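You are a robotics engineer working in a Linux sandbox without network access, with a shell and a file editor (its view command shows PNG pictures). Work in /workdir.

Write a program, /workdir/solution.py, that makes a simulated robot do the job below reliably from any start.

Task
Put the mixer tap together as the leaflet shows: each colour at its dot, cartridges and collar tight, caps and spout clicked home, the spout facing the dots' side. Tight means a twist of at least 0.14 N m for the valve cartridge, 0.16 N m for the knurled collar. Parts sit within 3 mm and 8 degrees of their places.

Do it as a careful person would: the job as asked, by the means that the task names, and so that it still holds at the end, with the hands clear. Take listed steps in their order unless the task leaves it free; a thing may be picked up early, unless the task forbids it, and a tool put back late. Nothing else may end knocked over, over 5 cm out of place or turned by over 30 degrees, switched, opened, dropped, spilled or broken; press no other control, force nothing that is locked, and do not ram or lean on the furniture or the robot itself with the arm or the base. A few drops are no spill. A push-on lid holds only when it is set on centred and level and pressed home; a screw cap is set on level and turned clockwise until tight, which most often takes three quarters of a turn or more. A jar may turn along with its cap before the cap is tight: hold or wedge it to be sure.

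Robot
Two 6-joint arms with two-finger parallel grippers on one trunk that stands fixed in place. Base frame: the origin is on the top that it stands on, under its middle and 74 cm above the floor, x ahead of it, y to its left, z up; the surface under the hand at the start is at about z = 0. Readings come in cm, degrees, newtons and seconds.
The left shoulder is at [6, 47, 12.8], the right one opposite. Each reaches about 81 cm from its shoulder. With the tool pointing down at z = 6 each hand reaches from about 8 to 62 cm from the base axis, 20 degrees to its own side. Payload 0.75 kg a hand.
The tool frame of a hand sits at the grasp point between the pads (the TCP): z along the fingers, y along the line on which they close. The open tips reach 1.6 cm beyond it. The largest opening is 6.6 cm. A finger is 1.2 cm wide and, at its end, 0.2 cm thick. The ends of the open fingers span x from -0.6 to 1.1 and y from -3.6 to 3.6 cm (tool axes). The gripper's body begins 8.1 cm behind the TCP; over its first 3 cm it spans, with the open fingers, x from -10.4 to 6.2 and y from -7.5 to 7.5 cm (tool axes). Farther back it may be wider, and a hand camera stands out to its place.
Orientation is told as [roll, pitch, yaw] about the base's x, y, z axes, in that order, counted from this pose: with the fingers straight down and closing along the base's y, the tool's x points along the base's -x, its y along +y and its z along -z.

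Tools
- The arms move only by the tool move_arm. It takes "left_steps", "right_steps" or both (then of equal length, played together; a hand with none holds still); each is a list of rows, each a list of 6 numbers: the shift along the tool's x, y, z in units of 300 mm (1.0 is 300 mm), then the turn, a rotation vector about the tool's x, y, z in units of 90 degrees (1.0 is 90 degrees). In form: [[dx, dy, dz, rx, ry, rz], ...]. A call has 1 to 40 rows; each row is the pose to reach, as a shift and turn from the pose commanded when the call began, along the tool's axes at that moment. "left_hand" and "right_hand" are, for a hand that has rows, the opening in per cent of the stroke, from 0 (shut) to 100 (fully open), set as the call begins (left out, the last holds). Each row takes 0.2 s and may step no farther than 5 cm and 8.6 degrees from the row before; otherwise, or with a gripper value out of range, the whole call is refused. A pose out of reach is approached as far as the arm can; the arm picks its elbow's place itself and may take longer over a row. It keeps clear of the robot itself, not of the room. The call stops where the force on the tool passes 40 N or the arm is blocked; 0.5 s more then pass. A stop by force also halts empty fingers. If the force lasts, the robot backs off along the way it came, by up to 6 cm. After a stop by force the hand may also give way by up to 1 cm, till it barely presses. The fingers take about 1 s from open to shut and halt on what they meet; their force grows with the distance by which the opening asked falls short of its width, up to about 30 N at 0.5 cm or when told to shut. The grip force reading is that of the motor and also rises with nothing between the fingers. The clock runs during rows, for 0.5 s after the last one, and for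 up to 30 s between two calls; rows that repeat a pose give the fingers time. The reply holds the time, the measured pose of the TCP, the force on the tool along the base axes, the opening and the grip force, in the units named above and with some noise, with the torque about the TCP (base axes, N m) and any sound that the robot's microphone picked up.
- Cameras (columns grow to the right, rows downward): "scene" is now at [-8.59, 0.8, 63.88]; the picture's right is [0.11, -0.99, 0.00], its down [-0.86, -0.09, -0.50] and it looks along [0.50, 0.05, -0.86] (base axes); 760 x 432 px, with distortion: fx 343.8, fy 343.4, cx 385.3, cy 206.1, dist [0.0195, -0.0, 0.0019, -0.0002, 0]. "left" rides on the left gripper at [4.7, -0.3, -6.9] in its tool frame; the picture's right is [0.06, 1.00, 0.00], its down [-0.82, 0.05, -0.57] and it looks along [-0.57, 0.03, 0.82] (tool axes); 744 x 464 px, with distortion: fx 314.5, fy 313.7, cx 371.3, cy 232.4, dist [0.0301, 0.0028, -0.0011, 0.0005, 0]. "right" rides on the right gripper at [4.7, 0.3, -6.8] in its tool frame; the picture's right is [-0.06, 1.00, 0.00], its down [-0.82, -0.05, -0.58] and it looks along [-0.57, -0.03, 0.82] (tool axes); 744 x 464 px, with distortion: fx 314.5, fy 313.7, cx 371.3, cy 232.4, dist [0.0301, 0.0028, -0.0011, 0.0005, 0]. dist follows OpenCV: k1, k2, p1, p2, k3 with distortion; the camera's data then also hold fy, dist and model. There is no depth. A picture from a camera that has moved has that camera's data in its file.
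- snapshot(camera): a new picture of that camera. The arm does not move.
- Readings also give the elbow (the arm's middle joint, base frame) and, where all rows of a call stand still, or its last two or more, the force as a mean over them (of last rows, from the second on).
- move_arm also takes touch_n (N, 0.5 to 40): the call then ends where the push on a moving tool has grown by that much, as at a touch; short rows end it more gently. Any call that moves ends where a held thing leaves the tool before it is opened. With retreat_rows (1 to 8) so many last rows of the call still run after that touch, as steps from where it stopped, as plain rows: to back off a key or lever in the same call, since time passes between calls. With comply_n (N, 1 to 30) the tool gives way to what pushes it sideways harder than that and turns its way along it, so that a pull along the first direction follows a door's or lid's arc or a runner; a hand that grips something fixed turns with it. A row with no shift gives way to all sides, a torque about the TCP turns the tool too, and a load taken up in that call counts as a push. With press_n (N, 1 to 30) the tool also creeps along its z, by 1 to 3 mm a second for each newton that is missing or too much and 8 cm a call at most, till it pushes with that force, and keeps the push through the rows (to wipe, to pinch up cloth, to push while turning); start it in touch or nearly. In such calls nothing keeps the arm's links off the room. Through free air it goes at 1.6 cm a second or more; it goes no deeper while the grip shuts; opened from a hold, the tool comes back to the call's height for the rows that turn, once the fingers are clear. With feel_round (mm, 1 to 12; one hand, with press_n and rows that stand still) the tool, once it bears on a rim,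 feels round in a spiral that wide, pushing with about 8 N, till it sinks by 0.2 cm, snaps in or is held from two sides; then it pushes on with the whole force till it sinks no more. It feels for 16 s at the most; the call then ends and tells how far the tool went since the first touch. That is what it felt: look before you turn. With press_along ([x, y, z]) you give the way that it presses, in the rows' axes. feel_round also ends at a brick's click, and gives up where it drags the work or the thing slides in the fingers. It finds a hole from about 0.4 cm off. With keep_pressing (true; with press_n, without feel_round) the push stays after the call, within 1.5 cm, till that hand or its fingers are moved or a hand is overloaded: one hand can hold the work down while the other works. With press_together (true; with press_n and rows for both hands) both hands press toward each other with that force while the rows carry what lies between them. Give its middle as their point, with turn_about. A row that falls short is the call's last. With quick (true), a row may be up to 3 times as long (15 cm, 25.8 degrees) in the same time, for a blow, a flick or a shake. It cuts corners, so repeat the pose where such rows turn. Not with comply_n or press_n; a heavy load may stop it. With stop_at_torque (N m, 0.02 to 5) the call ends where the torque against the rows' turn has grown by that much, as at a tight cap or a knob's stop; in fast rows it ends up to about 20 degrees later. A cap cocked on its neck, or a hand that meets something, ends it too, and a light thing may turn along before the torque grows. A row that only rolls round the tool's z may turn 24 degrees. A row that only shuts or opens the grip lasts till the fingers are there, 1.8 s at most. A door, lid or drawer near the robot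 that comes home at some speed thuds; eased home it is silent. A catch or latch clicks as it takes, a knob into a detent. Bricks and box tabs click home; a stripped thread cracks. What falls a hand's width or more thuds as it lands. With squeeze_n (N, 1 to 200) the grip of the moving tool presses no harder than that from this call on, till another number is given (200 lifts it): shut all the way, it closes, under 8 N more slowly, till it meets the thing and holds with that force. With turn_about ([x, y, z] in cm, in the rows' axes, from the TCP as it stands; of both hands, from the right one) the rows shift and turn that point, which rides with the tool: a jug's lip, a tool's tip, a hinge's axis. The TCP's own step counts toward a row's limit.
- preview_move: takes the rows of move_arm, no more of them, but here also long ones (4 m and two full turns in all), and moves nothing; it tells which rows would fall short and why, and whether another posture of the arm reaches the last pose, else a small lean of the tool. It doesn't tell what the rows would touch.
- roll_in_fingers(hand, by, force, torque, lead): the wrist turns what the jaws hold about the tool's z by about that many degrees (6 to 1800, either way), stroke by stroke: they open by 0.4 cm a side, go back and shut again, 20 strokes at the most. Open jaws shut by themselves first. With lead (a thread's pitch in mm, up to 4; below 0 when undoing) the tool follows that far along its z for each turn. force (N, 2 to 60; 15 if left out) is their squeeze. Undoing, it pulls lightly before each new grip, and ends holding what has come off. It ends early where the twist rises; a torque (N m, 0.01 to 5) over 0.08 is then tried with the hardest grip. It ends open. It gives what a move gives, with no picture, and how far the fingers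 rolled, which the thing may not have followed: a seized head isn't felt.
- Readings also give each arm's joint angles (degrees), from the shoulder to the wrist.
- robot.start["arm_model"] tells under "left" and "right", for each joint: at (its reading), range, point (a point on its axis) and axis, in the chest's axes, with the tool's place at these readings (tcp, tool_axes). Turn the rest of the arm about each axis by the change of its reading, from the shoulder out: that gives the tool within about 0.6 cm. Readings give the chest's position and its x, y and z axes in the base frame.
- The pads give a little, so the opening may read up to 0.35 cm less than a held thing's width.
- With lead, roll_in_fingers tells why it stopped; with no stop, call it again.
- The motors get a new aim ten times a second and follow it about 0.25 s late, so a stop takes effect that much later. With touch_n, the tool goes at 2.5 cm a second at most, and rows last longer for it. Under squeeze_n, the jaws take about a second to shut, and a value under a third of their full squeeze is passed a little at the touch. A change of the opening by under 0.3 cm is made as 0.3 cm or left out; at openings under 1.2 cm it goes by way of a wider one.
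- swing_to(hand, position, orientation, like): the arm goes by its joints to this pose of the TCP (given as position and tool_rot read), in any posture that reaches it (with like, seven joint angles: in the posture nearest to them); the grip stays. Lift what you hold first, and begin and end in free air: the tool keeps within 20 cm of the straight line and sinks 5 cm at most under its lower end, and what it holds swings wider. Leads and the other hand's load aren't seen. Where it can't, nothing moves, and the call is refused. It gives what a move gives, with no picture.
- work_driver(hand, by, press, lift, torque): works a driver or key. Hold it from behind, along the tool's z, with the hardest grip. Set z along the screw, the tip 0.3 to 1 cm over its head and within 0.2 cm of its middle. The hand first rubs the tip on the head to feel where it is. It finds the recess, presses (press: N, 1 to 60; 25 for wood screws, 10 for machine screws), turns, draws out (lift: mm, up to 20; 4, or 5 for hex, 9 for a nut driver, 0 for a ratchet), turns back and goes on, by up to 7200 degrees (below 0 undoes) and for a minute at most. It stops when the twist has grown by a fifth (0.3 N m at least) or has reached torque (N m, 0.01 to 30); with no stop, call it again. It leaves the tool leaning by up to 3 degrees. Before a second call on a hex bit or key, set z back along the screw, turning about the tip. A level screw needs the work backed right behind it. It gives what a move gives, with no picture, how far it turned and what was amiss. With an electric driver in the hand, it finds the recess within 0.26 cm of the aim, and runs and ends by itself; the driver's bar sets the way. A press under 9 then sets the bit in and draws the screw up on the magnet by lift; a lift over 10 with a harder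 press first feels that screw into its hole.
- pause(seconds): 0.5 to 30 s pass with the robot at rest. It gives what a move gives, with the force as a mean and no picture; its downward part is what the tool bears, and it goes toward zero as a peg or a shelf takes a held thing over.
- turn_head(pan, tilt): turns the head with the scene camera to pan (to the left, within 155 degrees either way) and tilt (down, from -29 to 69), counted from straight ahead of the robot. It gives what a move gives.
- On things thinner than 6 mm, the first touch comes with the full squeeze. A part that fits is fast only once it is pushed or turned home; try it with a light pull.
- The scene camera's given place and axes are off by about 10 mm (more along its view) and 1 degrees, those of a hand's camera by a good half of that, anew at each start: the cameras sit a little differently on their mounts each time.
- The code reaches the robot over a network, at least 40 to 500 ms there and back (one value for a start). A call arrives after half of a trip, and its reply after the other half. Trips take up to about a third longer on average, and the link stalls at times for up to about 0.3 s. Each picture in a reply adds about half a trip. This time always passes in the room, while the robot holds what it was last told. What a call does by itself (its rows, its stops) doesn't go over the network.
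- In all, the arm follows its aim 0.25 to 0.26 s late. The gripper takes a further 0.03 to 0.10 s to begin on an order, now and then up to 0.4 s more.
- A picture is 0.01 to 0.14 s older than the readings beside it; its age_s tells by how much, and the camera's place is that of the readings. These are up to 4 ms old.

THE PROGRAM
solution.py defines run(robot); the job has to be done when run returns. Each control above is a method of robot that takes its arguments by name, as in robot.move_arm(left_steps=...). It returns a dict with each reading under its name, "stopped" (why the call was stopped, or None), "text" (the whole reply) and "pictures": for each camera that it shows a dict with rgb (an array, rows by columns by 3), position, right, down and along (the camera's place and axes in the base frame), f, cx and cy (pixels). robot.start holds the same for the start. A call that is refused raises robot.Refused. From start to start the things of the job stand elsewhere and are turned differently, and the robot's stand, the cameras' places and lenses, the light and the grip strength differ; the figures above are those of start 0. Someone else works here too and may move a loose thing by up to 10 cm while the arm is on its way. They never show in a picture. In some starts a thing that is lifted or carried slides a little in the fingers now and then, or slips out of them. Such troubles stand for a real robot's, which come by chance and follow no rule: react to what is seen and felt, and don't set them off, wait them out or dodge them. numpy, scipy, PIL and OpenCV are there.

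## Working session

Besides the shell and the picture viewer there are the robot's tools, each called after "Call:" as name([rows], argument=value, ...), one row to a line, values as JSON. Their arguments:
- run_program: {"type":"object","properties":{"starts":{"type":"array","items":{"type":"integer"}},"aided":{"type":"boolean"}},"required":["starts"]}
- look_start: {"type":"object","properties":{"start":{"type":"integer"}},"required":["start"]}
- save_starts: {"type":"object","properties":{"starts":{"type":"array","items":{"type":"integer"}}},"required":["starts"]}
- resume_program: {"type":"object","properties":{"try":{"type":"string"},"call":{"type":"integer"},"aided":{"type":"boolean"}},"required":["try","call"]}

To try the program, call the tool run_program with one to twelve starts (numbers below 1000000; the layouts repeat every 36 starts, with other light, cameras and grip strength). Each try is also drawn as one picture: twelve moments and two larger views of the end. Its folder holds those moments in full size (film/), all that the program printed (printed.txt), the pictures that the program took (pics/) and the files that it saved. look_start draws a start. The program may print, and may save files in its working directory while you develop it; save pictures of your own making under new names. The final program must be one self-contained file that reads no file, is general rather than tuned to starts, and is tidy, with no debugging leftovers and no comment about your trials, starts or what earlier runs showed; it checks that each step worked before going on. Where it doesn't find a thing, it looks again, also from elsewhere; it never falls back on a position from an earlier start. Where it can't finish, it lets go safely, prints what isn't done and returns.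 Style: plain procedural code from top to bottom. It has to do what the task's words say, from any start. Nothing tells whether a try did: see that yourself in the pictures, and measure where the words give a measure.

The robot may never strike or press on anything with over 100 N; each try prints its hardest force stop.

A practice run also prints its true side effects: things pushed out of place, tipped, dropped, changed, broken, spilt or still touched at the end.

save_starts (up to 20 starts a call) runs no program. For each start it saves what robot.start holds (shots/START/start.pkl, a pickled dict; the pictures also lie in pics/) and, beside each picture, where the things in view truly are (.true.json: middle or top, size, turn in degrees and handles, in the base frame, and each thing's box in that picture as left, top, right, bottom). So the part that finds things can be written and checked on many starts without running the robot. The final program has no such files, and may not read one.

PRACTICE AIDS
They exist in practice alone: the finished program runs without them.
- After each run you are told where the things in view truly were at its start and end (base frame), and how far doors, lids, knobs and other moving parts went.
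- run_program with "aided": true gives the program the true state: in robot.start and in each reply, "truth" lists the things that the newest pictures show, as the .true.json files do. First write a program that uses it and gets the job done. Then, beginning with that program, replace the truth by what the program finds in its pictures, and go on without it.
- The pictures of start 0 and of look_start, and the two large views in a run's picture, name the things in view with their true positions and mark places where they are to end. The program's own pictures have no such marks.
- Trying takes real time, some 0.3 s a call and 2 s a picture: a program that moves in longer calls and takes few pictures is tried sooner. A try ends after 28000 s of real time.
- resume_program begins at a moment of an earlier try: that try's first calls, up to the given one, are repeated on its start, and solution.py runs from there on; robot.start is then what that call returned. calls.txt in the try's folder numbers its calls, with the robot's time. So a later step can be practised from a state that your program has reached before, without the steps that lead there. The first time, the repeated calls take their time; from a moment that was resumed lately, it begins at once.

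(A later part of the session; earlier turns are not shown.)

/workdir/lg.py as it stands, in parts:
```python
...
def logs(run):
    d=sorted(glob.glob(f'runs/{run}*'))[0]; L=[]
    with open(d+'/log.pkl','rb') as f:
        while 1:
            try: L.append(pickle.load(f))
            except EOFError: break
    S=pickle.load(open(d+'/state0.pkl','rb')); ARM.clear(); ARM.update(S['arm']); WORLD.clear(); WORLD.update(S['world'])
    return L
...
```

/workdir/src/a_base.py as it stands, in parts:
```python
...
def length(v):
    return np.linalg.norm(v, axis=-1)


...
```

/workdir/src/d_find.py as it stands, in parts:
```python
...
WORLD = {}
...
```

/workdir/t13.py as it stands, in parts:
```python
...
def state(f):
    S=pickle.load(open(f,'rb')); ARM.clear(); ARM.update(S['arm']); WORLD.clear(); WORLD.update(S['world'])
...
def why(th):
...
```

Call:
run_program(starts=[37,38,41,43,44,45,46,47,48,49,50,52], aided=true)

```text
start 37: the program ran to its end; ended at 1386 s after 799 calls; force stops 0; side effects: none; picture: runs/045_start37/film.png
truly, at the start (base frame, cm): seat seal middle [13.8, 26.7, 0.4], turned 27.0 degrees; base ring middle [26.1, 37.1, 0.4], turned 127.0 degrees; valve shroud middle [7.6, 10.5, 1.7], turned 115.0 degrees; cross handle middle [26.0, 29.2, 0.8], turned 90.0 degrees; seat seal middle [17.5, -23.0, 0.4], turned 62.0 degrees; base ring middle [17.2, -1.9, 0.4], turned 167.0 degrees; valve shroud middle [40.2, -17.2, 1.7], turned -117.0 degrees; cross handle middle [49.9, -29.3, 0.8], turned 85.0 degrees; flow strainer middle [38.0, 36.8, 0.4], turned 150.0 degrees; spout bush middle [39.8, -41.7, 0.7], turned 63.0 degrees; spout seal middle [33.2, 28.8, 0.4], turned -150.0 degrees; valve cartridge middle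 [39.9, 9.8, 1.4], turned 63.0 degrees; index cap middle [21.9, -12.0, 0.6], turned -13.0 degrees; valve cartridge middle [34.5, 18.4, 1.4], turned -78.0 degrees; index cap middle [17.1, 5.8, 0.6], turned 148.0 degrees; knurled collar middle [23.8, 16.8, 0.9], turned -22.0 degrees
truly, at the end (base frame, cm): base ring middle [29.5, 5.4, 4.8], turned 121.0 degrees; valve shroud middle [29.5, 5.5, 6.9], turned 60.0 degrees; cross handle middle [29.5, 5.5, 9.4], turned 90.0 degrees; base ring middle [29.5, -9.6, 4.8], turned -150.0 degrees; valve shroud middle [29.5, -9.6, 6.9], turned -117.0 degrees; cross handle middle [29.5, -9.5, 9.4], turned 180.0 degrees; flow strainer middle [38.0, 36.8, 0.4], turned 150.0 degrees; spout bush middle [39.8, -41.7, 0.7], turned 63.0 degrees; spout seal middle [33.2, 28.8, 0.4], turned -150.0 degrees; valve cartridge middle [29.5, 5.5, 8.1], turned -63.0 degrees; index cap middle [30.0, 5.2, 11.2], turned 97.0 degrees; valve cartridge middle [29.5, -9.5, 8.1], turned -157.0 degrees; index cap middle [17.1, 5.8, 0.6], turned 148.0 degrees; knurled collar middle [23.8, 16.8, 0.9], turned -22.0 degrees; tap spout middle [40.0, -28.4, 7.7], turned 0.0 degrees
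Not done, from this step on: red cap at the red boss

start 38: the program ran to its end; ended at 2072 s after 1040 calls; force stops 0; side effects: none; picture: runs/045_start38/film.png
truly, at the start (base frame, cm): seat seal middle [25.8, 6.0, 0.4], turned -113.0 degrees; base ring middle [21.3, 14.2, 0.4], turned -25.0 degrees; valve shroud middle [14.6, 32.4, 1.7], turned 8.0 degrees; cross handle middle [37.3, 48.8, 0.8], turned -95.0 degrees; seat seal middle [21.9, -1.6, 0.4], turned 43.0 degrees; base ring middle [11.8, 4.9, 0.4], turned -149.0 degrees; valve shroud middle [49.4, -7.3, 1.7], turned 20.0 degrees; cross handle middle [26.9, -15.8, 0.8], turned -41.0 degrees; flow strainer middle [20.0, 21.3, 0.4], turned -161.0 degrees; spout bush middle [26.4, -2.9, 0.7], turned 4.0 degrees; spout seal middle [38.3, 28.6, 0.4], turned 12.0 degrees; valve cartridge middle [49.1, 28.8, 1.4], turned -107.0 degrees; index cap middle [14.2, -8.9, 0.6], turned 90.0 degrees; valve cartridge middle [55.0, 41.1, 1.4], turned 22.0 degrees; index cap middle [31.4, 22.0, 0.6], turned -12.0 degrees; knurled collar middle [24.3, 30.6, 0.9], turned 114.0 degrees
truly, at the end (base frame, cm): base ring middle [34.5, 10.5, 4.8], turned 0.0 degrees; valve shroud middle [34.4, 10.6, 6.9], turned 25.0 degrees; cross handle middle [34.5, 10.5, 9.4], turned -91.0 degrees; base ring middle [34.5, -4.6, 4.8], turned -90.0 degrees; valve shroud middle [34.5, -4.6, 6.9], turned 22.0 degrees; cross handle middle [34.5, -4.5, 9.4], turned -91.0 degrees; index cap middle [34.5, 10.5, 10.9], turned 74.0 degrees; index cap middle [34.5, -4.5, 10.9], turned -73.0 degrees; knurled collar middle [34.5, 3.0, 7.1], turned 29.0 degrees; tap spout middle [30.4, 3.2, 13.2], turned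 -93.0 degrees

start 41: the program ran to its end; ended at 1965 s after 1110 calls; force stops 0; side effects: none; picture: runs/045_start41/film.png
truly, at the start (base frame, cm): seat seal middle [19.8, 19.5, 0.4], turned -52.0 degrees; base ring middle [59.1, 43.0, 0.4], turned 168.0 degrees; valve shroud middle [27.0, 30.3, 1.7], turned -124.0 degrees; cross handle middle [22.1, 39.1, 0.8], turned 90.0 degrees; seat seal middle [28.1, -22.4, 0.4], turned -39.0 degrees; base ring middle [11.9, 11.2, 0.4], turned -154.0 degrees; valve shroud middle [36.2, -28.3, 1.7], turned -160.0 degrees; cross handle middle [35.6, -6.6, 0.8], turned 110.0 degrees; flow strainer middle [32.8, 48.0, 0.4], turned 64.0 degrees; spout bush middle [6.1, -24.7, 0.7], turned -25.0 degrees; spout seal middle [47.0, 4.1, 0.4], turned -62.0 degrees; valve cartridge middle [49.4, 31.9, 1.4], turned -65.0 degrees; index cap middle [40.6, -14.0, 0.6], turned 130.0 degrees; valve cartridge middle [40.0, 59.6, 1.4], turned 106.0 degrees; index cap middle [35.7, 30.3, 0.6], turned -11.0 degrees; knurled collar middle [48.0, 52.1, 0.9], turned 119.0 degrees
truly, at the end (base frame, cm): base ring middle [34.5, 20.5, 4.8], turned 78.0 degrees; valve shroud middle [34.5, 20.5, 6.9], turned -124.0 degrees; cross handle middle [34.4, 20.5, 9.4], turned 89.0 degrees; base ring middle [34.5, 5.5, 4.8], turned 146.0 degrees; valve shroud middle [34.5, 5.6, 6.9], turned -117.0 degrees; cross handle middle [34.5, 5.5, 9.4], turned -90.0 degrees; index cap middle [34.5, 20.5, 10.9], turned -78.0 degrees; index cap middle [34.5, 5.5, 10.9], turned 4.0 degrees; knurled collar middle [34.5, 13.0, 7.1], turned 1.0 degrees; tap spout middle [30.4, 13.1, 13.2], turned -91.0 degrees

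start 43: the program ran to its end; ended at 1258 s after 718 calls; force stops 1, the hardest at 41 N; side effects: none; picture: runs/045_start43/film.png
truly, at the start (base frame, cm): seat seal middle [34.9, 44.3, 0.4], turned -148.0 degrees; base ring middle [40.9, 2.0, 0.4], turned 34.0 degrees; valve shroud middle [3.6, 32.3, 1.7], turned 130.0 degrees; cross handle middle [13.4, 14.9, 0.8], turned -162.0 degrees; seat seal middle [41.1, -5.5, 0.4], turned 161.0 degrees; base ring middle [0.0, -16.7, 0.4], turned -168.0 degrees; valve shroud middle [41.9, -13.0, 1.7], turned 160.0 degrees; cross handle middle [3.9, -32.1, 0.8], turned 172.0 degrees; flow strainer middle [14.3, 5.6, 0.4], turned 45.0 degrees; spout bush middle [26.7, -20.8, 0.7], turned 119.0 degrees; spout seal middle [16.1, -13.3, 0.4], turned -54.0 degrees; valve cartridge middle [44.2, 9.9, 1.4], turned -91.0 degrees; index cap middle [25.8, -29.5, 0.6], turned 38.0 degrees; valve cartridge middle [44.5, 31.3, 1.3], turned 52.0 degrees; index cap middle [9.4, 22.8, 0.6], turned -55.0 degrees; knurled collar middle [26.9, 25.7, 0.9], turned -68.0 degrees
truly, at the end (base frame, cm): base ring middle [29.5, 5.6, 4.8], turned 49.0 degrees; valve shroud middle [29.5, 5.6, 6.9], turned 128.0 degrees; cross handle middle [29.5, 5.5, 9.4], turned 180.0 degrees; base ring middle [29.4, -9.5, 4.8], turned 179.0 degrees; valve shroud middle [29.5, -9.5, 6.9], turned 159.0 degrees; cross handle middle [29.5, -9.5, 9.4], turned -90.0 degrees; flow strainer middle [14.3, 5.6, 0.4], turned 45.0 degrees; spout bush middle [26.7, -20.8, 0.7], turned 119.0 degrees; spout seal middle [16.1, -13.3, 0.4], turned -54.0 degrees; index cap middle [29.5, 5.5, 11.0], turned 53.0 degrees; valve cartridge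 middle [29.5, -9.5, 8.1], turned 92.0 degrees; index cap middle [9.4, 22.8, 0.6], turned -55.0 degrees; knurled collar middle [26.9, 25.7, 0.9], turned -68.0 degrees; tap spout middle [40.0, -28.4, 7.7], turned 0.0 degrees
Not done, from this step on: red cap at the red boss

start 44: the program ran to its end; ended at 1850 s after 1012 calls; force stops 0; side effects: none; picture: runs/045_start44/film.png
truly, at the start (base frame, cm): seat seal middle [19.2, 11.8, 0.4], turned -80.0 degrees; base ring middle [60.5, 34.6, 0.4], turned 81.0 degrees; valve shroud middle [46.9, 7.8, 1.7], turned 132.0 degrees; cross handle middle [19.1, 39.5, 0.8], turned -159.0 degrees; seat seal middle [43.0, -9.1, 0.4], turned 136.0 degrees; base ring middle [18.7, -34.9, 0.4], turned 112.0 degrees; valve shroud middle [24.5, -22.0, 1.7], turned -116.0 degrees; cross handle middle [21.1, -8.4, 0.8], turned -23.0 degrees; flow strainer middle [44.5, 1.1, 0.4], turned -56.0 degrees; spout bush middle [13.7, -19.5, 0.7], turned 123.0 degrees; spout seal middle [11.6, 21.1, 0.4], turned 117.0 degrees; valve cartridge middle [49.0, 18.3, 1.4], turned -118.0 degrees; index cap middle [35.0, -17.0, 0.6], turned 115.0 degrees; valve cartridge middle [49.4, 27.9, 1.4], turned -140.0 degrees; index cap middle [21.8, 22.8, 0.6], turned -110.0 degrees; knurled collar middle [30.3, 24.6, 0.9], turned 96.0 degrees
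truly, at the end (base frame, cm): base ring middle [34.5, 10.6, 4.8], turned -30.0 degrees; valve shroud middle [34.5, 10.5, 6.9], turned 118.0 degrees; cross handle middle [34.5, 10.5, 9.4], turned -90.0 degrees; base ring middle [34.5, -4.4, 4.8], turned 120.0 degrees; valve shroud middle [34.4, -4.5, 6.9], turned -118.0 degrees; cross handle middle [34.5, -4.5, 9.4], turned 0.0 degrees; index cap middle [34.5, 10.5, 10.9], turned -150.0 degrees; index cap middle [34.5, -4.5, 10.9], turned 147.0 degrees; knurled collar middle [34.5, 3.0, 7.1], turned 38.0 degrees; tap spout middle [30.4, 3.0, 13.2], turned -89.0 degrees

start 45: the program ran to its end; ended at 2743 s after 1317 calls; force stops 0; side effects: none; picture: runs/045_start45/film.png
truly, at the start (base frame, cm): seat seal middle [29.3, 44.8, 0.4], turned 54.0 degrees; base ring middle [6.8, 12.9, 0.4], turned 96.0 degrees; valve shroud middle [24.2, 25.2, 1.7], turned -104.0 degrees; cross handle middle [37.2, 21.6, 0.8], turned -60.0 degrees; seat seal middle [25.1, -18.8, 0.4], turned -74.0 degrees; base ring middle [44.7, -10.5, 0.4], turned -144.0 degrees; valve shroud middle [23.1, -1.2, 1.7], turned -109.0 degrees; cross handle middle [23.2, -11.5, 0.8], turned 65.0 degrees; flow strainer middle [39.8, 28.5, 0.4], turned 98.0 degrees; spout bush middle [52.3, -21.6, 0.7], turned -45.0 degrees; spout seal middle [24.6, 17.2, 0.4], turned -100.0 degrees; valve cartridge middle [43.6, 12.3, 1.4], turned -48.0 degrees; index cap middle [11.6, -12.5, 0.6], turned 91.0 degrees; valve cartridge middle [53.3, 30.4, 1.4], turned 97.0 degrees; index cap middle [20.5, 15.3, 0.6], turned -92.0 degrees; knurled collar middle [28.1, 36.5, 0.9], turned -55.0 degrees
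truly, at the end (base frame, cm): base ring middle [34.4, 10.6, 4.8], turned 51.0 degrees; valve shroud middle [34.2, 11.1, 9.4], turned -90.0 degrees; cross handle middle [36.6, 21.6, 0.8], turned -59.0 degrees; base ring middle [34.4, -4.5, 4.8], turned -145.0 degrees; valve shroud middle [34.4, -4.6, 6.9], turned 156.0 degrees; cross handle middle [23.2, -11.5, 0.8], turned 65.0 degrees; flow strainer middle [39.8, 28.5, 0.4], turned 98.0 degrees; spout bush middle [52.3, -21.6, 0.7], turned -45.0 degrees; spout seal middle [24.6, 17.2, 0.4], turned -100.0 degrees; index cap middle [11.6, -12.5, 0.6], turned 91.0 degrees; valve cartridge middle [34.5, -4.5, 8.1], turned 46.0 degrees; index cap middle [20.5, 15.3, 0.6], turned -92.0 degrees; knurled collar middle [28.1, 36.5, 0.9], turned -55.0 degrees; tap spout middle [45.0, -23.5, 7.7], turned 0.0 degrees
Not done, from this step on: handle at the red boss

start 46: the program ran to its end; ended at 240 s after 118 calls; force stops 0; side effects: none; picture: runs/045_start46/film.png
truly, at the start (base frame, cm): seat seal middle [44.0, 4.6, 0.4], turned -106.0 degrees; base ring middle [25.4, 16.5, 0.4], turned 70.0 degrees; valve shroud middle [10.2, 9.0, 1.7], turned 98.0 degrees; cross handle middle [22.8, 34.8, 0.8], turned 157.0 degrees; seat seal middle [17.1, -11.9, 0.4], turned -167.0 degrees; base ring middle [21.9, -5.9, 0.4], turned -67.0 degrees; valve shroud middle [37.5, -14.5, 1.7], turned -76.0 degrees; cross handle middle [33.5, -24.7, 0.8], turned -93.0 degrees; flow strainer middle [48.5, 2.4, 0.4], turned 149.0 degrees; spout bush middle [21.5, -16.9, 0.7], turned -99.0 degrees; spout seal middle [31.2, 50.8, 0.4], turned 162.0 degrees; valve cartridge middle [48.7, 27.8, 1.4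], turned -110.0 degrees; index cap middle [15.7, -18.6, 0.6], turned 78.0 degrees; valve cartridge middle [48.2, 42.1, 1.4], turned -58.0 degrees; index cap middle [19.7, 24.2, 0.6], turned -169.0 degrees; knurled collar middle [38.7, 39.9, 0.9], turned 106.0 degrees
truly, at the end (base frame, cm): seat seal middle [34.5, 10.5, 5.0], turned -102.0 degrees; base ring middle [25.4, 16.5, 0.4], turned 70.0 degrees; valve shroud middle [10.2, 9.0, 1.7], turned 98.0 degrees; cross handle middle [22.8, 34.8, 0.8], turned 157.0 degrees; seat seal middle [34.5, -4.5, 5.0], turned -140.0 degrees; base ring middle [21.9, -5.9, 0.4], turned -67.0 degrees; valve shroud middle [37.5, -14.5, 1.7], turned -76.0 degrees; cross handle middle [33.5, -24.7, 0.8], turned -93.0 degrees; flow strainer middle [48.5, 2.4, 0.4], turned 149.0 degrees; spout bush middle [21.5, -16.9, 0.7], turned -99.0 degrees; spout seal middle [31.2, 50.8, 0.4], turned 162.0 degrees; valve cartridge middle [48.7, 27.8, 1.4], turned -110.0 degrees; index cap middle [15.7, -18.6, 0.6], turned 78.0 degrees; valve cartridge middle [48.2, 42.1, 1.4], turned -58.0 degrees; index cap middle [19.7, 24.2, 0.6], turned -169.0 degrees; knurled collar middle [38.7, 39.9, 0.9], turned 106.0 degrees
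Not done, from this step on: red cartridge at the red boss

start 47: the program ran to its end; ended at 1802 s after 1066 calls; force stops 0; side effects: none; picture: runs/045_start47/film.png
truly, at the start (base frame, cm): seat seal middle [18.0, 13.8, 0.4], turned 168.0 degrees; base ring middle [20.4, 45.8, 0.4], turned -176.0 degrees; valve shroud middle [49.3, 15.9, 1.7], turned 160.0 degrees; cross handle middle [10.9, 26.6, 0.8], turned -100.0 degrees; seat seal middle [38.8, -16.4, 0.4], turned -142.0 degrees; base ring middle [24.7, -9.3, 0.4], turned -149.0 degrees; valve shroud middle [17.2, -10.5, 1.7], turned 112.0 degrees; cross handle middle [37.0, -34.7, 0.8], turned -7.0 degrees; flow strainer middle [18.9, -3.0, 0.4], turned -92.0 degrees; spout bush middle [32.6, -24.6, 0.7], turned -134.0 degrees; spout seal middle [38.0, 34.1, 0.4], turned 150.0 degrees; valve cartridge middle [41.0, 13.8, 1.4], turned -119.0 degrees; index cap middle [24.4, -19.8, 0.6], turned -109.0 degrees; valve cartridge middle [50.7, 23.0, 1.4], turned -95.0 degrees; index cap middle [28.0, 20.6, 0.6], turned 144.0 degrees; knurled collar middle [36.5, 28.1, 0.9], turned -1.0 degrees
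truly, at the end (base frame, cm): base ring middle [34.4, 10.5, 4.8], turned 140.0 degrees; valve shroud middle [34.5, 10.5, 6.9], turned 178.0 degrees; cross handle middle [34.5, 10.5, 9.4], turned -90.0 degrees; base ring middle [34.5, -4.6, 4.8], turned -90.0 degrees; valve shroud middle [34.4, -4.5, 6.9], turned 35.0 degrees; cross handle middle [34.4, -4.5, 9.4], turned 91.0 degrees; index cap middle [34.5, 10.5, 10.9], turned -78.0 degrees; index cap middle [34.5, -4.5, 10.9], turned 67.0 degrees; knurled collar middle [34.5, 3.0, 7.1], turned -73.0 degrees; tap spout middle [30.4, 3.0, 13.2], turned -90.0 degrees

start 48: the program ran to its end; ended at 2270 s after 1259 calls; force stops 0; side effects: none; picture: runs/045_start48/film.png
truly, at the start (base frame, cm): seat seal middle [14.0, 9.3, 0.4], turned -15.0 degrees; base ring middle [-2.7, 30.6, 0.4], turned 140.0 degrees; valve shroud middle [8.0, 7.4, 1.7], turned -11.0 degrees; cross handle middle [25.0, 35.5, 0.8], turned 15.0 degrees; seat seal middle [37.6, -11.6, 0.4], turned 120.0 degrees; base ring middle [21.3, -20.4, 0.4], turned -83.0 degrees; valve shroud middle [33.3, -33.6, 1.7], turned -3.0 degrees; cross handle middle [11.5, -22.9, 0.8], turned 72.0 degrees; flow strainer middle [0.3, 20.4, 0.4], turned -159.0 degrees; spout bush middle [11.0, -12.8, 0.7], turned 117.0 degrees; spout seal middle [39.5, -3.3, 0.4], turned -156.0 degrees; valve cartridge middle [39.7, 8.0, 1.4], turned 135.0 degrees; index cap middle [27.9, -27.0, 0.6], turned -5.0 degrees; valve cartridge middle [48.9, 33.0, 1.4], turned -32.0 degrees; index cap middle [18.0, 10.2, 0.6], turned -14.0 degrees; knurled collar middle [29.4, 26.0, 0.9], turned -78.0 degrees
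truly, at the end (base frame, cm): base ring middle [29.4, 5.5, 4.8], turned -171.0 degrees; valve shroud middle [29.5, 5.4, 6.9], turned -70.0 degrees; cross handle middle [29.5, 5.5, 9.4], turned -1.0 degrees; base ring middle [29.5, -9.6, 4.8], turned -113.0 degrees; valve shroud middle [29.5, -9.5, 6.9], turned 162.0 degrees; cross handle middle [29.5, -9.5, 9.4], turned 81.0 degrees; spout seal middle [29.5, -2.0, 7.0], turned -149.0 degrees; index cap middle [29.5, 5.5, 10.9], turned 55.0 degrees; index cap middle [29.5, -9.5, 10.9], turned 3.0 degrees; knurled collar middle [29.5, -2.0, 7.1], turned 86.0 degrees; tap spout middle [25.4, -2.2, 13.2], turned -87.0 degrees

start 49: the program ran to its end; ended at 2122 s after 1082 calls; force stops 0; side effects: none; picture: runs/045_start49/film.png
truly, at the start (base frame, cm): seat seal middle [25.9, 16.7, 0.4], turned 111.0 degrees; base ring middle [29.3, 40.7, 0.4], turned -95.0 degrees; valve shroud middle [37.5, 45.7, 1.7], turned -164.0 degrees; cross handle middle [33.2, 15.8, 0.8], turned -90.0 degrees; seat seal middle [14.0, -18.9, 0.4], turned 41.0 degrees; base ring middle [24.0, -13.5, 0.4], turned 64.0 degrees; valve shroud middle [45.6, -39.6, 1.7], turned -127.0 degrees; cross handle middle [21.5, -29.8, 0.8], turned -15.0 degrees; flow strainer middle [45.6, -0.1, 0.4], turned -88.0 degrees; spout bush middle [22.0, -20.1, 0.7], turned 53.0 degrees; spout seal middle [8.9, 1.5, 0.4], turned 139.0 degrees; valve cartridge middle [43.2, 12.0, 1.4], turned 44.0 degrees; index cap middle [39.7, -34.2, 0.6], turned 50.0 degrees; valve cartridge middle [49.0, 29.7, 1.4], turned -113.0 degrees; index cap middle [14.8, 4.4, 0.6], turned 178.0 degrees; knurled collar middle [37.7, 26.3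, 0.9], turned 31.0 degrees
truly, at the end (base frame, cm): base ring middle [34.5, 5.5, 4.8], turned -120.0 degrees; valve shroud middle [34.5, 5.5, 6.9], turned 150.0 degrees; cross handle middle [34.5, 5.5, 9.4], turned -90.0 degrees; base ring middle [34.4, -9.5, 4.8], turned 120.0 degrees; valve shroud middle [34.6, -9.4, 6.9], turned -60.0 degrees; cross handle middle [34.5, -9.4, 9.4], turned 0.0 degrees; spout seal middle [34.6, -2.0, 7.0], turned 91.0 degrees; index cap middle [34.5, 5.5, 10.9], turned 176.0 degrees; index cap middle [34.5, -9.5, 10.9], turned -119.0 degrees; knurled collar middle [34.5, -2.0, 7.1], turned 94.0 degrees; tap spout middle [30.4, -2.0, 13.2], turned -89.0 degrees

start 50: the program ran to its end; ended at 1863 s after 1049 calls; force stops 0; side effects: none; picture: runs/045_start50/film.png
truly, at the start (base frame, cm): seat seal middle [18.7, 19.5, 0.4], turned 24.0 degrees; base ring middle [-1.1, 22.7, 0.4], turned 176.0 degrees; valve shroud middle [33.8, -6.6, 1.7], turned 60.0 degrees; cross handle middle [11.8, 10.0, 0.8], turned -68.0 degrees; seat seal middle [36.0, -0.2, 0.4], turned -54.0 degrees; base ring middle [21.4, -29.9, 0.4], turned 150.0 degrees; valve shroud middle [13.0, -28.8, 1.7], turned 35.0 degrees; cross handle middle [21.8, -19.2, 0.8], turned -173.0 degrees; flow strainer middle [17.4, 42.3, 0.4], turned 79.0 degrees; spout bush middle [6.7, -4.7, 0.7], turned -101.0 degrees; spout seal middle [28.6, 20.8, 0.4], turned 166.0 degrees; valve cartridge middle [39.3, 15.7, 1.4], turned -20.0 degrees; index cap middle [14.6, -35.3, 0.6], turned 59.0 degrees; valve cartridge middle [24.1, 26.6, 1.4], turned 12.0 degrees; index cap middle [4.3, 12.0, 0.6], turned -78.0 degrees; knurled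 collar middle [43.8, 28.2, 0.9], turned 69.0 degrees
truly, at the end (base frame, cm): base ring middle [24.5, 5.6, 4.8], turned 90.0 degrees; valve shroud middle [24.5, 5.6, 6.9], turned 76.0 degrees; cross handle middle [24.5, 5.5, 9.4], turned -90.0 degrees; base ring middle [24.4, -9.5, 4.8], turned 150.0 degrees; valve shroud middle [24.5, -9.4, 6.9], turned 3.0 degrees; cross handle middle [24.6, -9.5, 9.4], turned -178.0 degrees; spout seal middle [24.5, -2.0, 7.0], turned 149.0 degrees; index cap middle [24.5, 5.5, 10.9], turned -18.0 degrees; index cap middle [24.5, -9.5, 10.9], turned -34.0 degrees; knurled collar middle [24.5, -2.0, 7.1], turned -20.0 degrees; tap spout middle [20.4, -2.2, 13.2], turned -87.0 degrees

start 52: the program ran to its end; ended at 565 s after 294 calls; force stops 0; side effects: none; picture: runs/045_start52/film.png
truly, at the start (base frame, cm): seat seal middle [12.8, 5.8, 0.4], turned 114.0 degrees; base ring middle [41.2, 16.6, 0.4], turned -171.0 degrees; valve shroud middle [19.6, 11.9, 1.7], turned 63.0 degrees; cross handle middle [23.2, 31.9, 0.8], turned -169.0 degrees; seat seal middle [18.7, -4.6, 0.4], turned -80.0 degrees; base ring middle [15.5, -12.0, 0.4], turned 62.0 degrees; valve shroud middle [20.6, 2.1, 1.7], turned 124.0 degrees; cross handle middle [26.1, -10.1, 0.8], turned -91.0 degrees; flow strainer middle [49.2, 1.3, 0.4], turned 135.0 degrees; spout bush middle [43.6, -35.8, 0.7], turned -42.0 degrees; spout seal middle [47.3, 40.9, 0.4], turned 127.0 degrees; valve cartridge middle [49.2, 17.3, 1.4], turned 133.0 degrees; index cap middle [25.5, -19.5, 0.6], turned 112.0 degrees; valve cartridge middle [48.8, 33.1, 1.4], turned 0.0 degrees; index cap middle [10.8, 17.7, 0.6], turned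 -98.0 degrees; knurled collar middle [31.4, 23.0, 0.9], turned -50.0 degrees
truly, at the end (base frame, cm): base ring middle [41.2, 16.6, 0.4], turned -171.0 degrees; valve shroud middle [19.6, 11.9, 1.7], turned 63.0 degrees; cross handle middle [23.2, 31.9, 0.8], turned -169.0 degrees; base ring middle [15.5, -12.0, 0.4], turned 62.0 degrees; valve shroud middle [20.6, 2.1, 1.7], turned 124.0 degrees; cross handle middle [26.1, -10.1, 0.8], turned -91.0 degrees; flow strainer middle [49.2, 1.3, 0.4], turned 135.0 degrees; spout bush middle [43.6, -35.8, 0.7], turned -42.0 degrees; spout seal middle [47.3, 40.9, 0.4], turned 127.0 degrees; valve cartridge middle [34.5, 10.5, 8.1], turned -14.0 degrees; index cap middle [25.5, -19.5, 0.6], turned 112.0 degrees; valve cartridge middle [48.8, 33.1, 1.4], turned 0.0 degrees; index cap middle [10.8, 17.7, 0.6], turned -98.0 degrees; knurled collar middle [31.4, 23.0, 0.9], turned -50.0 degrees; tap spout middle [45.0, -23.5, 7.7], turned 0.0 degrees
Not done, from this step on: blue cartridge at the blue boss
```

```bash
cd /workdir; python3 an.py 045 | cut -c1-420; for s in 37 43; do echo == $s; awk '/^== step 10/{f=1} f' runs/045_start$s/notes.txt | grep -v route | cut -c1-170 | head -32; done
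```

```text
045_start37  99 calls 798 cpu 90 | 2:redge relay2 | 3:bldge FAILED1,STOP1,found again2,relay4 | 4:baing pecks1 | 6:shoud pecks3 | 10:recap pecks1,FAILED1,NOSNAP,Z11.2/t43 | Not done, from this step on: red cap at the red boss
045_start38  17 calls 1039 cpu 87 | 2:redge relay2 | 3:bldge relay2 | 10:recap pecks1 | 
045_start41  17 calls 1108 cpu 106 | 2:redge FAILED3,relay5 | 3:bldge relay2 | 
045_start43  99 calls 717 cpu 75 | 9:hadle FAILED2,STOP1 | Not done, from this step on: red cap at the red boss
045_start44  17 calls 1011 cpu 90 | 0:seeal Z5.0/t16 | 10:recap pecks2 | 11:blcap pecks4 | 13:buush pecks1 | 
045_start45  99 calls 1316 cpu 80 | 1:seeal Z5.0/t17 | 2:redge relay2 | 6:shoud pecks12,Z9.4/t27 | 7:shoud FAILED1,found again1 | 8:hadle pecks105,FAILED1 | Not done, from this step on: handle at the red boss
045_start46  99 calls 117 cpu 52 | 0:seeal Z5.0/t14 | 1:seeal Z5.0/t17 | Not done, from this step on: red cartridge at the red boss
045_start47  17 calls 1065 cpu 92 | 2:redge pecks2,relay2 | 8:hadle pecks2 | 9:hadle pecks1 | 13:buush pecks1 | 15:colar turned1230 | 
045_start48  17 calls 1258 cpu 107 | 0:seeal pecks30 | 2:redge relay2 | 3:bldge relay2 | 4:baing FAILED3,STOP3,relay4 | 9:hadle pecks3 | 10:recap pecks1 | 15:colar turned1275 | 
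045_start49  17 calls 1081 cpu 91 | 0:seeal Z5.2/t41 | 2:redge FAILED1,found again1,relay3,turned1230 | 3:bldge turned1245 | 4:baing pecks1 | 6:shoud pecks1 | 10:recap pecks1 | 14:speal Z7.3/t37 | 15:colar turned1350 | 
045_start50  17 calls 1048 cpu 91 | 3:bldge turned1215 | 8:hadle pecks2 | 10:recap pecks2 | 
045_start52  99 calls 292 cpu 61 | 2:redge turned1215 | Not done, from this step on: blue cartridge at the blue boss
== 37
== step 10 calls 722 cpu 87
red cap red right [ 21.52 -11.76] cost 5.4 head -0 pitch -10 ('relay', array([39.6,  1.6,  0. ]))
  locate [-0.03  0.1   0.  ] 0.68
  locate [-0.02  0.04  0.  ] 0.67
  at [ 0.01 -0.11  0.11]
  shut 1.67
  in hand [0. 0. 0.] 0.86 w 1.67
red cap red left [39.6  1.6] cost 0.0 head -60 pitch 0 
  locate [0.12 0.12 0.  ] 0.53
  locate [-0.04  0.06  0.  ] 0.60
  FAILED [39.81  1.61  0.7 ] 
red cap red left [39.68  1.78] cost 0.1 head -105 pitch 0 
  locate [0.1  0.04 0.  ] 0.60
  locate [ 0.02 -0.1   0.  ] 0.70
  at [ 0.03 -0.02 -0.15]
  shut 1.68
  in hand [0. 0. 0.] 0.99 w 1.68
  down 10.45 [0. 0.] [ 0.   -0.02  0.16] [ 0.06 -0.08  0.39] [-0.5 -1.5  1.6]
  down 10.45 [0.16 0.  ] [ 0.01 -0.    0.17] [ 0.08 -0.14  0.27] [ 0.1 -0.9 -0.1]
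  placed [30.0, 5.3, 11.2] tilt 43 yaw 97.0
  press 0.5 [ 0.07 -0.07 -0.  ] [ 1.2 -2.   4.7] [ 0.16  0.1  -0.01] 
  press 0.9 [ 0.18 -0.27  0.02] [ 2.5 -5.1  9.6] [ 0.17  0.17 -0.01] 
  press 1.3 [ 0.11 -0.14  0.01] [ 3.  -5.1 11.5] [ 0.2   0.12 -0.03] 
  press 1.7 [ 0.11 -0.14 -0.01] [ 2.3 -4.7 14.4] [0.21 0.11 0.  ] 
  press 2.1 [ 0.1  -0.13 -0.02] [ 1.9 -4.5 17. ] [0.2  0.11 0.02] 
  press 2.5 [ 0.09 -0.14 -0.02] [ 2.4 -3.4 20.1] [ 0.21  0.13 -0.01] 
  press 2.9 [ 0.1  -0.15 -0.02] [ 1.5 -4.5 24.5] [ 0.23  0.13 -0.02] 
  press 3.3 [ 0.08 -0.16 -0.03] [ 1.7 -3.4 26.6] [ 0.25  0.17 -0.01] 
  press 3.7 [ 0.08 -0.17 -0.04] [ 2.1 -4.4 32.7] [ 0.26  0.16 -0.02] 
  placed [30.0, 5.2, 11.2] tilt 43 yaw 97.0
== step 99 calls 798 cpu 90
== 43
== step 10 calls 654 cpu 72
red cap red right [ 25.34 -29.48] cost 4.4 head 45 pitch -10 ('relay', array([39.6,  1.6,  0. ]))
  locate [0.12 0.06 0.  ] 0.73
  locate [ 0.02 -0.04  0.  ] 0.63
  at [0.11 0.02 0.02]
  shut 1.68
  in hand [0. 0. 0.] 0.97 w 1.68
red cap red left [39.6  1.6] cost 0.0 head -60 pitch 0 
  locate [ 0.04 -0.09  0.  ] 0.62
  locate [-0.02  0.    0.  ] 0.63
  at [ 0.09 -0.01  0.16]
  shut 1.68
  in hand [0. 0. 0.] 0.75 w 1.68
  down 10.45 [0. 0.] [ 0.06  0.03 -0.15] [ 0.02 -0.01  0.  ] [ 1.7 -5.1  3.1]
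   ['heard: snap'] call 701
  placed [29.5, 5.5, 11.0] tilt 0 yaw 53.0
  press 0.5 [ 0.01 -0.02 -0.  ] [ 0.7 -2.1  9.6] [0.21 0.21 0.02] 
  press 0.9 [ 0.01 -0.03 -0.01] [ 0.3 -1.3 11.6] [0.23 0.2  0.  ] 
  press 1.3 [ 0.01 -0.04 -0.01] [-0.3 -1.1 13.5] [0.24 0.22 0.02] 
  press 1.7 [ 0.02 -0.06 -0.01] [-2.3  2.9 18.1] [ 0.38  0.3  -0.02] 
  press 2.1 [ 0.01 -0.08 -0.01] [-3.1  4.4 20.7] [0.39 0.31 0.  ] 
  press 2.5 [ 0.02 -0.09 -0.02] [-4.3  6.2 26.6] [0.47 0.31 0.01] 
  press 2.9 [ 0.02 -0.11 -0.02] [-3.7  5.4 29.3] [0.49 0.34 0.  ] 
  press 3.3 [ 0.03 -0.12 -0.02] [-4.1  5.8 34.4] [0.58 0.34 0.02] 
  placed [29.5, 5.5, 11.0] tilt 0 yaw 53.0
== step 99 calls 717 cpu 75
```

```bash
cd /workdir && cat > t21.py <<'E'
from lg import *
rows=[]
for d in sorted(glob.glob('runs/%s*'%sys.argv[1])):
    L=logs(d[5:]); txt=open(d+'/notes.txt').read()
    T=[t for l in L for t in l['truth'] if 'cartridge' in t['name'] and abs(t['centre'][2]-8.1)<.15]
    if not T: continue
    c=np.array([t['centre'][:2] for t in T]); tx=np.median(c[:,0]); my=WORLD['tap'][1,3]
    ty=np.median(c[:,1]-7.5*np.sign(c[:,1]-my))
    for l in L:
        if l['tag']!='held': continue
        P=l['pose'][:3,3]; h=l['view']['hand']
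        if P[2]<7: continue
        for b,y in WORLD['bosses'].items():
            if (h,b) in WORLD['seats'] and length((WORLD['seats'][h,b][:3,3]-P)[:2])<2.5 and l['name']!='spout':
                key=l['name'].split()[-1]; tt=[t for t in l['truth'] if t['name'].split()[-1]==key and t['centre'][2]>7 and length(np.array(t['centre'][:2])-P[:2])<2]
                if not tt: continue
                t=max(tt,key=lambda t:t['centre'][2]); e=(np.array(t['centre'][:2])-[tx,ty+y])-(P-WORLD['seats'][h,b][:3,3])[:2]
                R=l['tips'][:2,:2]; rows.append((d[14:],h,b,l['name'],e@R,t['tilt'],l['pose'][2,2]))
for s in dict.fromkeys(r[0] for r in rows):
    print(s,' '.join('%s%s:%s(%d,%d)%s'%(r[1][0],r[2][0],r[3][:2]+r[3][-2:],*np.round(r[4]*100),'t%d'%r[5] if r[5]>3 else '') for r in rows if r[0]==s))
E=np.array([r[4] for r in rows]); print('mean',E.mean(0),'sd',E.std(0))
for n in dict.fromkeys(r[3] for r in rows):
    E=np.array([r[4] for r in rows if r[3]==n]); print(n,len(E),E.mean(0),E.std(0),end=' | ')
E
python3 t21.py 045
```

```text
37 lr:seal(2,4) rb:seal(-21,-3) lr:rege(-5,-3) rb:blge(-5,2) lr:bang(-4,-6) rb:bang(6,-2) lr:shud(12,-4) rb:shud(-8,-4) lr:hale(-13,-6) rb:hale(4,-1) lr:reap(-10,-2)
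38 lr:seal(-2,-4) rb:seal(12,8) lr:rege(-5,-2) rb:blge(14,12) lr:bang(27,1) rb:bang(0,3) lr:shud(9,-6) rb:shud(-3,11) lr:hale(15,-6) rb:hale(5,8) lr:reap(4,-8) rb:blap(15,11) lm:ster(12,-1) lm:bush(-3,6) lm:spal(0,-6) lm:coar(-4,-5)
41 lr:seal(0,-7) lb:seal(0,-1)t4 lr:rege(-5,-4) lb:blge(-8,-4) lr:bang(4,3) lb:bang(-6,0) lr:shud(-4,-1) lb:shud(-8,-9) lr:hale(3,-3) lb:hale(-4,-5)t7 lr:reap(-8,-6) lb:blap(-2,-4) lm:ster(-1,-2) lm:bush(-9,5) lm:spal(-8,-2) lm:coar(-8,-1)
43 lr:seal(-8,-3) rb:seal(-18,-3) lr:rege(-8,-4) rb:blge(-3,-8) lr:bang(3,-8) rb:bang(-2,-1) lr:shud(3,-7) rb:shud(-15,-9) lr:hale(-9,-7)t7 rb:hale(-1,-6) lr:reap(5,-9)
44 lr:seal(6,8) rb:seal(5,-2) lr:rege(-8,2) rb:blge(6,-8) lr:bang(11,5) rb:bang(1,0) lr:shud(0,5) rb:shud(4,-4) lr:hale(-3,6) rb:hale(-2,-1) lr:reap(2,8) rb:blap(-13,-6) lm:ster(-1,1) lm:bush(-4,2) lm:spal(5,5) lm:coar(-5,5)
45 lr:seal(13,-3) rb:seal(-6,3) lr:rege(6,-2) rb:blge(2,1) lr:bang(9,-6) rb:bang(-5,-3) lr:shud(14,0) rb:shud(-11,2) lr:hale(-13,-1) lr:hale(-1,0) lr:hale(0,-5) lr:hale(-4,-5) lr:hale(-1,-8) lr:hale(-1,-1) lr:hale(-15,-3)
47 lr:seal(4,-7) rb:seal(4,7) lr:rege(-17,-4) rb:blge(2,10) lr:bang(-8,-10) rb:bang(-8,8) lr:shud(2,-9) rb:shud(2,11) lr:hale(-21,-4)t9 rb:hale(7,8) lr:reap(-7,-10) rb:blap(10,5) lm:ster(-11,-4) lm:bush(0,-1) lm:spal(-10,-3) lm:coar(-3,-2)
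48 lr:seal(8,1) lr:seal(9,0) lr:seal(-7,-2) rb:seal(5,0) lr:rege(0,1) rb:blge(4,-4) lr:bang(3,0) rb:bang(7,-2) lr:shud(-3,0) rb:shud(-3,-1) lr:hale(0,9) rb:hale(-13,-3)t9 lr:reap(-4,6) rb:blap(3,-4) lm:ster(-5,3) rm:bush(15,1) rm:spal(6,-4) lm:coar(2,-4)
49 lr:seal(11,0) rb:seal(-11,5) lr:rege(8,-7) rb:blge(-3,8) lr:bang(-19,-4) rb:bang(2,2) lr:shud(2,-8) rb:shud(0,3) lr:hale(-2,-3) rb:hale(4,6) lr:reap(9,-8) rb:blap(13,11) rm:ster(3,3) rm:bush(-2,0) rm:spal(-3,2) rm:coar(26,-1)
50 lr:seal(10,-2) rb:seal(7,-2) lr:rege(-9,3) rb:blge(11,4) lr:bang(3,6) rb:bang(5,3) lr:shud(12,1) rb:shud(10,4) lr:hale(-9,9) rb:hale(-1,3) lr:reap(5,5) rb:blap(14,-1) lm:ster(2,1) lm:bush(-1,-5) lm:spal(0,2) lm:coar(-6,1)
52 lr:seal(9,3) rb:seal(-6,-4) lr:rege(6,-4)
mean [ 0.   -0.01] sd [0.08 0.05]
seat seal 24 [ 0.01 -0.  ] [0.09 0.04] | red cartridge 11 [-0.03 -0.02] [0.07 0.03] | blue cartridge 10 [0.02 0.01] [0.07 0.07] | base ring 20 [ 0.01 -0.  ] [0.09 0.05] | shroud 20 [ 0.01 -0.01] [0.08 0.06] | handle 25 [-0.03 -0.01] [0.08 0.05] | red cap 9 [-0.   -0.03] [0.06 0.07] | blue cap 7 [0.06 0.02] [0.1  0.07] | strainer 7 [-0.  0.] [0.07 0.02] | bush 7 [-0.01  0.01] [0.07 0.04] | spout seal 7 [-0.02 -0.01] [0.06 0.03] | collar 7 [ 0.   -0.01] [0.11 0.03] | 
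```

```bash
cd /workdir && st() { awk -v a="== step $2 " -v b="== step" 'index($0,a)==1{f=1;next} f&&index($0,b)==1{exit} f' runs/$1/notes.txt | grep -v "route" | cut -c1-${3:-130}; }; st 045_start45 6; echo; st 045_start48 0 | awk 'NR<12 || NR%6==0'; echo; st 045_start44 11 | head -14; declare -f st > st.sh
```

```text
shroud red left [24.7  25.02] cost 0.0 head -60 pitch 0 
  locate [-0.05 -0.18  0.  ] 0.57
  locate [0.02 0.02 0.  ] 0.58
  at [ 0.02 -0.04  0.02]
  shut 3.77
  in hand [0. 0. 0.] 1.08 w 3.77
  down 10.45 [0. 0.] [ 0.04 -0.01 -0.02] [-0.03  0.16 -0.1 ] [-0.8  1.6 -2.1]
  down 7.45 [0. 0.] [-0.    0.03 -0.  ] [-0.04  0.14  0.41] [-4.   4.3 -2. ]
  down 7.45 [0.16 0.  ] [ 0.03  0.   -0.05] [ 0.02 -0.08  0.32] [-1.6  1.  -0.8]
  down 7.45 [0.08 0.14] [ 0.03  0.03 -0.01] [-0.01 -0.    0.33] [-1.6  2.6  1.3]
  down 7.45 [-0.08  0.14] [ 0.06 -0.    0.03] [ 0.1  -0.09  0.28] [ 0.5 -0.9  2. ]
  down 7.45 [-0.16  0.  ] [0.02 0.04 0.09] [ 0.08 -0.02  0.27] [ 2.8 -3.1  4.9]
  down 5.85 [0. 0.] [ 0.2  -0.11  0.77] [ 0.27 -0.24  0.84] [ 3.2 -4.3  9.2]
  down 5.85 [0.16 0.  ] [-0.02  0.02  0.03] [ 0.08 -0.15  0.47] [ 2.1 -2.3  4.8]
  down 5.85 [0.08 0.14] [-0.04  0.04  0.01] [ 0.13 -0.13  0.41] [ 1.  -3.1  4.6]
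  down 5.85 [-0.08  0.14] [ 0.01 -0.03  0.04] [0.01 0.04 0.3 ] [-2.3  3.1  0.7]
  down 5.85 [-0.16  0.  ] [ 0.03 -0.03  0.1 ] [ 0.07 -0.02  0.29] [-3.4  4.3  1. ]
  down 5.85 [-0.08 -0.14] [ 0.01 -0.03  0.06] [ 0.09 -0.12  0.34] [ 1.4 -1.8  5.1]
  down 5.85 [ 0.08 -0.14] [ 0.05 -0.07  0.04] [ 0.03 -0.06  0.34] [-4.1  4.2  2.6]
  down 5.85 [0.32 0.  ] [ 0.01  0.05 -0.09] [ 0.01 -0.01  0.33] [ 1.  -2.   5.3]
  down 5.85 [0.25 0.21] [ 0.07  0.03 -0.01] [ 0.07 -0.03  0.23] [ 0.1 -1.1  4.5]
  down [ 0.01 -0.05  0.45] [-2.4  1.3  0.5]
  placed [34.2, 11.1, 9.4] tilt 27 yaw -94.0

seat seal red left [13.96  9.58] cost 0.8 head 15 pitch 10 
  locate [ 0.03 -0.05  0.  ] 0.76
  locate [ 0.02 -0.02  0.  ] 0.75
  at [-0.04  0.19  0.18]
  shut 1.73
  in hand [ 0.   0.  -0.1] 1.11 w 1.73
  down 6.15 [0. 0.] [-0.01  0.04  0.02] [ 0.06 -0.09  0.29] [ 3.2 -5.6  7.1]
  down 6.15 [0.16 0.  ] [-0.02 -0.04  0.16] [-0.02 -0.06  0.31] [ 1.5 -4.4  6.6]
  down 6.15 [0.08 0.14] [0.   0.03 0.08] [0.03 0.04 0.34] [-3.3  6.3  0.1]
  down 6.15 [-0.08  0.14] [ 0.01  0.13 -0.02] [0.02 0.05 0.33] [-0.6  1.8  2.9]
  down 6.15 [-0.16  0.  ] [-0.01 -0.04  0.11] [-0.06 -0.04  0.31] [-0.6  1.8 -0.1]
  down 6.15 [-0.08 -0.14] [ 0.02 -0.03  0.12] [ 0.01 -0.02  0.31] [-1.5  2.  -0.6]
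  down 6.15 [-0.3   0.11] [0.03 0.01 0.03] [ 0.04 -0.01  0.29] [-2.7  4.5 -0.4]
seat seal red left [14.01  9.51] cost 0.8 head 15 pitch 10 
  down 6.15 [0. 0.] [ 0.02  0.03 -0.12] [0.06 0.01 0.31] [-1.   2.8  1.1]
  down 6.15 [ 0.08 -0.14] [-0.01  0.01  0.03] [ 0.04 -0.01  0.31] [-2.1  3.6  0.8]
  down 6.15 [-0.3  -0.11] [ 0.   -0.02  0.12] [ 0.03 -0.05  0.3 ] [-0.8  3.   0.5]
  locate [-0.03 -0.05  0.  ] 0.76
  placed [29.5, 5.6, 4.8] tilt 0 yaw -68.0

blue cap blue left [21.82 22.96] cost 4.6 head -60 pitch -10 ('relay', array([22.8, -5.6,  0. ]))
  locate [ 0.01 -0.06  0.  ] 0.54
  locate [0.02 0.02 0.  ] 0.59
  at [0.04 0.03 0.06]
  shut 1.68
  in hand [0. 0. 0.] 0.87 w 1.68
blue cap blue right [22.8 -5.6] cost 0.0 head 60 pitch 0 
  locate [-0.02  0.09  0.  ] 0.75
  locate [ 0.   -0.02  0.  ] 0.70
  at [ 0.04 -0.03  0.2 ]
  shut 1.69
  in hand [0. 0. 0.] 0.84 w 1.69
  down 10.45 [0. 0.] [-0.   -0.01  0.02] [0.06 0.02 0.5 ] [-1.1  0.3  8.6]
  down 10.45 [0.16 0.  ] [-0.02 -0.01  0.04] [0.06 0.08 0.57] [1.8 3.5 7.6]
```

```bash
cd /workdir && cat > t22.py <<'E'
from t13 import *
for f,n in (('runs/045_start46/state99.pkl','red cartridge'),('runs/045_start52/state99.pkl','blue cartridge')):
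    state(f); T=[t for t in WORLD['things'] if t['name']==n]; print(f,len(WORLD['things']),len(T))
    if T: why(T[0])
E
python3 t22.py; grep -h "FAILED\|STOP" runs/045*/notes.txt | cut -c1-220
```

```text
runs/045_start46/state99.pkl 17 1
red cartridge [49.71 30.32  1.35] axis [-0.35 -0.94  0.  ] bounds [71. 60. 62.] leaflet [53.13  2.76  0.  ] []
   left pitch 0 head -111 [0.09 1.61 2.   2.  ] 2.7 ('fing', array([47. , 29.3,  1.3]))
   left pitch -5 head -111 [0.09 1.61 2.   2.  ] 2.7 ('fing', array([47. , 29.3,  1.3]))
   left pitch -10 head -111 [0.07 1.56 2.   2.  ] 2.7 ('fing', array([47. , 29.8,  1.3]))
runs/045_start52/state99.pkl 16 1
blue cartridge [49.12 29.34  1.35] axis [0.01 1.   0.  ] bounds [71. 57. 62.] leaflet [53.36  2.12  0.  ] [('spout seal', array([48., 40.]))]
   left pitch 0 head -91 [0.09 1.61 2.   2.  ] 2.7 ('fing', array([47. , 31.2,  1.3]))
   left pitch -5 head -91 [0.09 1.56 2.   2.  ] 2.7 ('fing', array([47. , 30.7,  1.3]))
   left pitch 0 head 89 [0.09 1.61 2.   2.  ] 2.7 ('fing', array([47. , 30.7,  1.3]))
  FAILED [34.57 16.84  5.21] 
STOP right ["right joints allow a turn about the tool's z of: [180.0, -170.0]", 'stopped in row 6 (right hand): the held thing left the tool; the commanded pose is now the measured one']
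  FAILED [39.81  1.61  0.7 ] 
  FAILED [48.36 33.    1.38] 
  FAILED [48.55 32.84  1.35] 
  FAILED [48.34 32.87  1.37] 
STOP right ["right joints allow a turn about the tool's z of: [160.0, -180.0]", 'stops so far: 1, the hardest at 41 N', 'stopped in row 4 (right hand): the force on the tool passed its limit at 41 N (the readings are fro
  FAILED [ 15.36 -30.65   1.58] 
  FAILED [ 15.72 -30.21   1.19] 
  FAILED [23.52 -1.38  6.79] 
  FAILED [37.06 21.08  1.25] 
STOP left ["left hand out of reach, approached as far as the arm can: row 4 (row 4: the arm would meet the robot's body; short by 0.8 cm and 0.0 degrees)", "left joints allow a turn about the tool's z of: [10.0, -150.0]"
  FAILED [-0.01 28.94  3.15] 
STOP left ["left hand out of reach, approached as far as the arm can: row 2 (row 2: the arm would meet the robot's body; short by 0.4 cm and 0.0 degrees)", "left joints allow a turn about the tool's z of: [20.0, -240.0]"
  FAILED [-1.98 30.65  0.9 ] 
STOP left ["left hand out of reach, approached as far as the arm can: row 5 (row 5: the arm would meet the robot's body; short by 0.7 cm and 0.0 degrees)", "left joints allow a turn about the tool's z of: [10.0, -150.0]"
  FAILED [-0.02 28.87  3.14] 
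  FAILED [44.08 13.68  4.59] 
```

```bash
cd /workdir && cat > t23.py <<'E'
import sys,glob,re,numpy as np,collections
def vec(s): return [np.array(x.replace(',',' ').split(),float) for x in re.findall(r'\[([-\d., e]+)\]',s)]
D=collections.defaultdict(list)
for d in sorted(sum([glob.glob(f'runs/{r}*') for r in sys.argv[1].split(',')],[])):
    name=None; seq=[]
    for l in list(open(d+'/notes.txt'))+['end']:
        m=re.match(r'  down (\d+\.\d+)',l)
        if 'heard' in l: continue
        if seq and (not m or m[1]!=seq[-1][0]):
            D[name.split()[-1] if 'seal' not in name else name,seq[0][0]].append([s[1] for s in seq]); seq=[]
        if m: seq.append((m[1],vec(l)[2][2]))
        k=re.match(r'([a-z ]+?) (red|blue|middle) (left|right)',l)
        if k: name=k[1]
for k,v in D.items():
    one=np.array([s[0] for s in v if len(s)==1]); print(k,len(one),'%.2f..%.2f sd %.2f'%(one.min(),one.max(),one.std()),'hi',np.sort(one)[-3:],' | '.join(' '.join('%d'%(x*100) for x in s[:8]) for s in v if len(s)>1)[:260])
E
python3 t23.py 045,038
```

```text
('seat seal', '6.15') 32 -0.09..0.25 sd 0.08 hi [0.17 0.2  0.25] 28 31 34 33 31 31 33 36 | 31 32 32 31 31 39 31 33
('cartridge', '5.85') 28 -0.11..0.28 sd 0.09 hi [0.16 0.16 0.28] 31 33 -17
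('ring', '10.45') 28 -0.16..0.27 sd 0.10 hi [0.16 0.23 0.27] 
('ring', '7.05') 27 -0.27..0.15 sd 0.11 hi [0.09 0.14 0.15] 30 16
('ring', '5.85') 27 -0.20..0.23 sd 0.10 hi [0.14 0.16 0.23] 42 26
('shroud', '10.45') 27 -0.26..0.17 sd 0.10 hi [0.06 0.1  0.17] 31 20
('shroud', '7.45') 24 -0.21..0.26 sd 0.13 hi [0.22 0.24 0.26] 37 38 1 | 36 32 15 | 41 32 33 28 27 | 37 -21
('shroud', '5.85') 27 -0.20..0.25 sd 0.13 hi [0.18 0.18 0.25] 84 47 41 30 28 34 34 33
('handle', '10.45') 22 -0.31..0.27 sd 0.13 hi [0.13 0.23 0.27] 85 85 86 93 86 87 86 83 | 86 94 86 87 90 89 90 84 | 92 85 88 84 87 84 80 86 | 81 78 78 80 80 81 82 84 | 94 94 97 91 94 95 96 97 | 109 104 101 101 109 105 104 103 | 102 99 99 98 96 99 100 100 | 57 70 6 | 35 9 | 81 83 84 1 | 43 55 10
('cap', '10.45') 15 -0.11..0.20 sd 0.09 hi [0.18 0.2  0.2 ] 39 -13 | 47 55 42 4 | 39 27 | 37 22 | 38 28 14 | 50 56 44 30 8 | 28 -15 | 34 -4 | 68 60 27
('strainer', '7.15') 11 -0.06..0.23 sd 0.11 hi [0.23 0.23 0.23] 
('bush', '6.85') 9 -0.07..0.20 sd 0.09 hi [0.12 0.15 0.2 ] 30 13 | 34 -4
('spout seal', '7.40') 11 -0.23..0.21 sd 0.13 hi [0.09 0.15 0.21] 
('collar', '6.85') 11 -0.23..0.05 sd 0.08 hi [-0.01  0.01  0.05] 
('spout', '7.25') 8 -0.22..0.27 sd 0.16 hi [0.07 0.17 0.27] 56 56 54 53 54 55 56 53 | 76 52 69 71 71 71 67 51
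```

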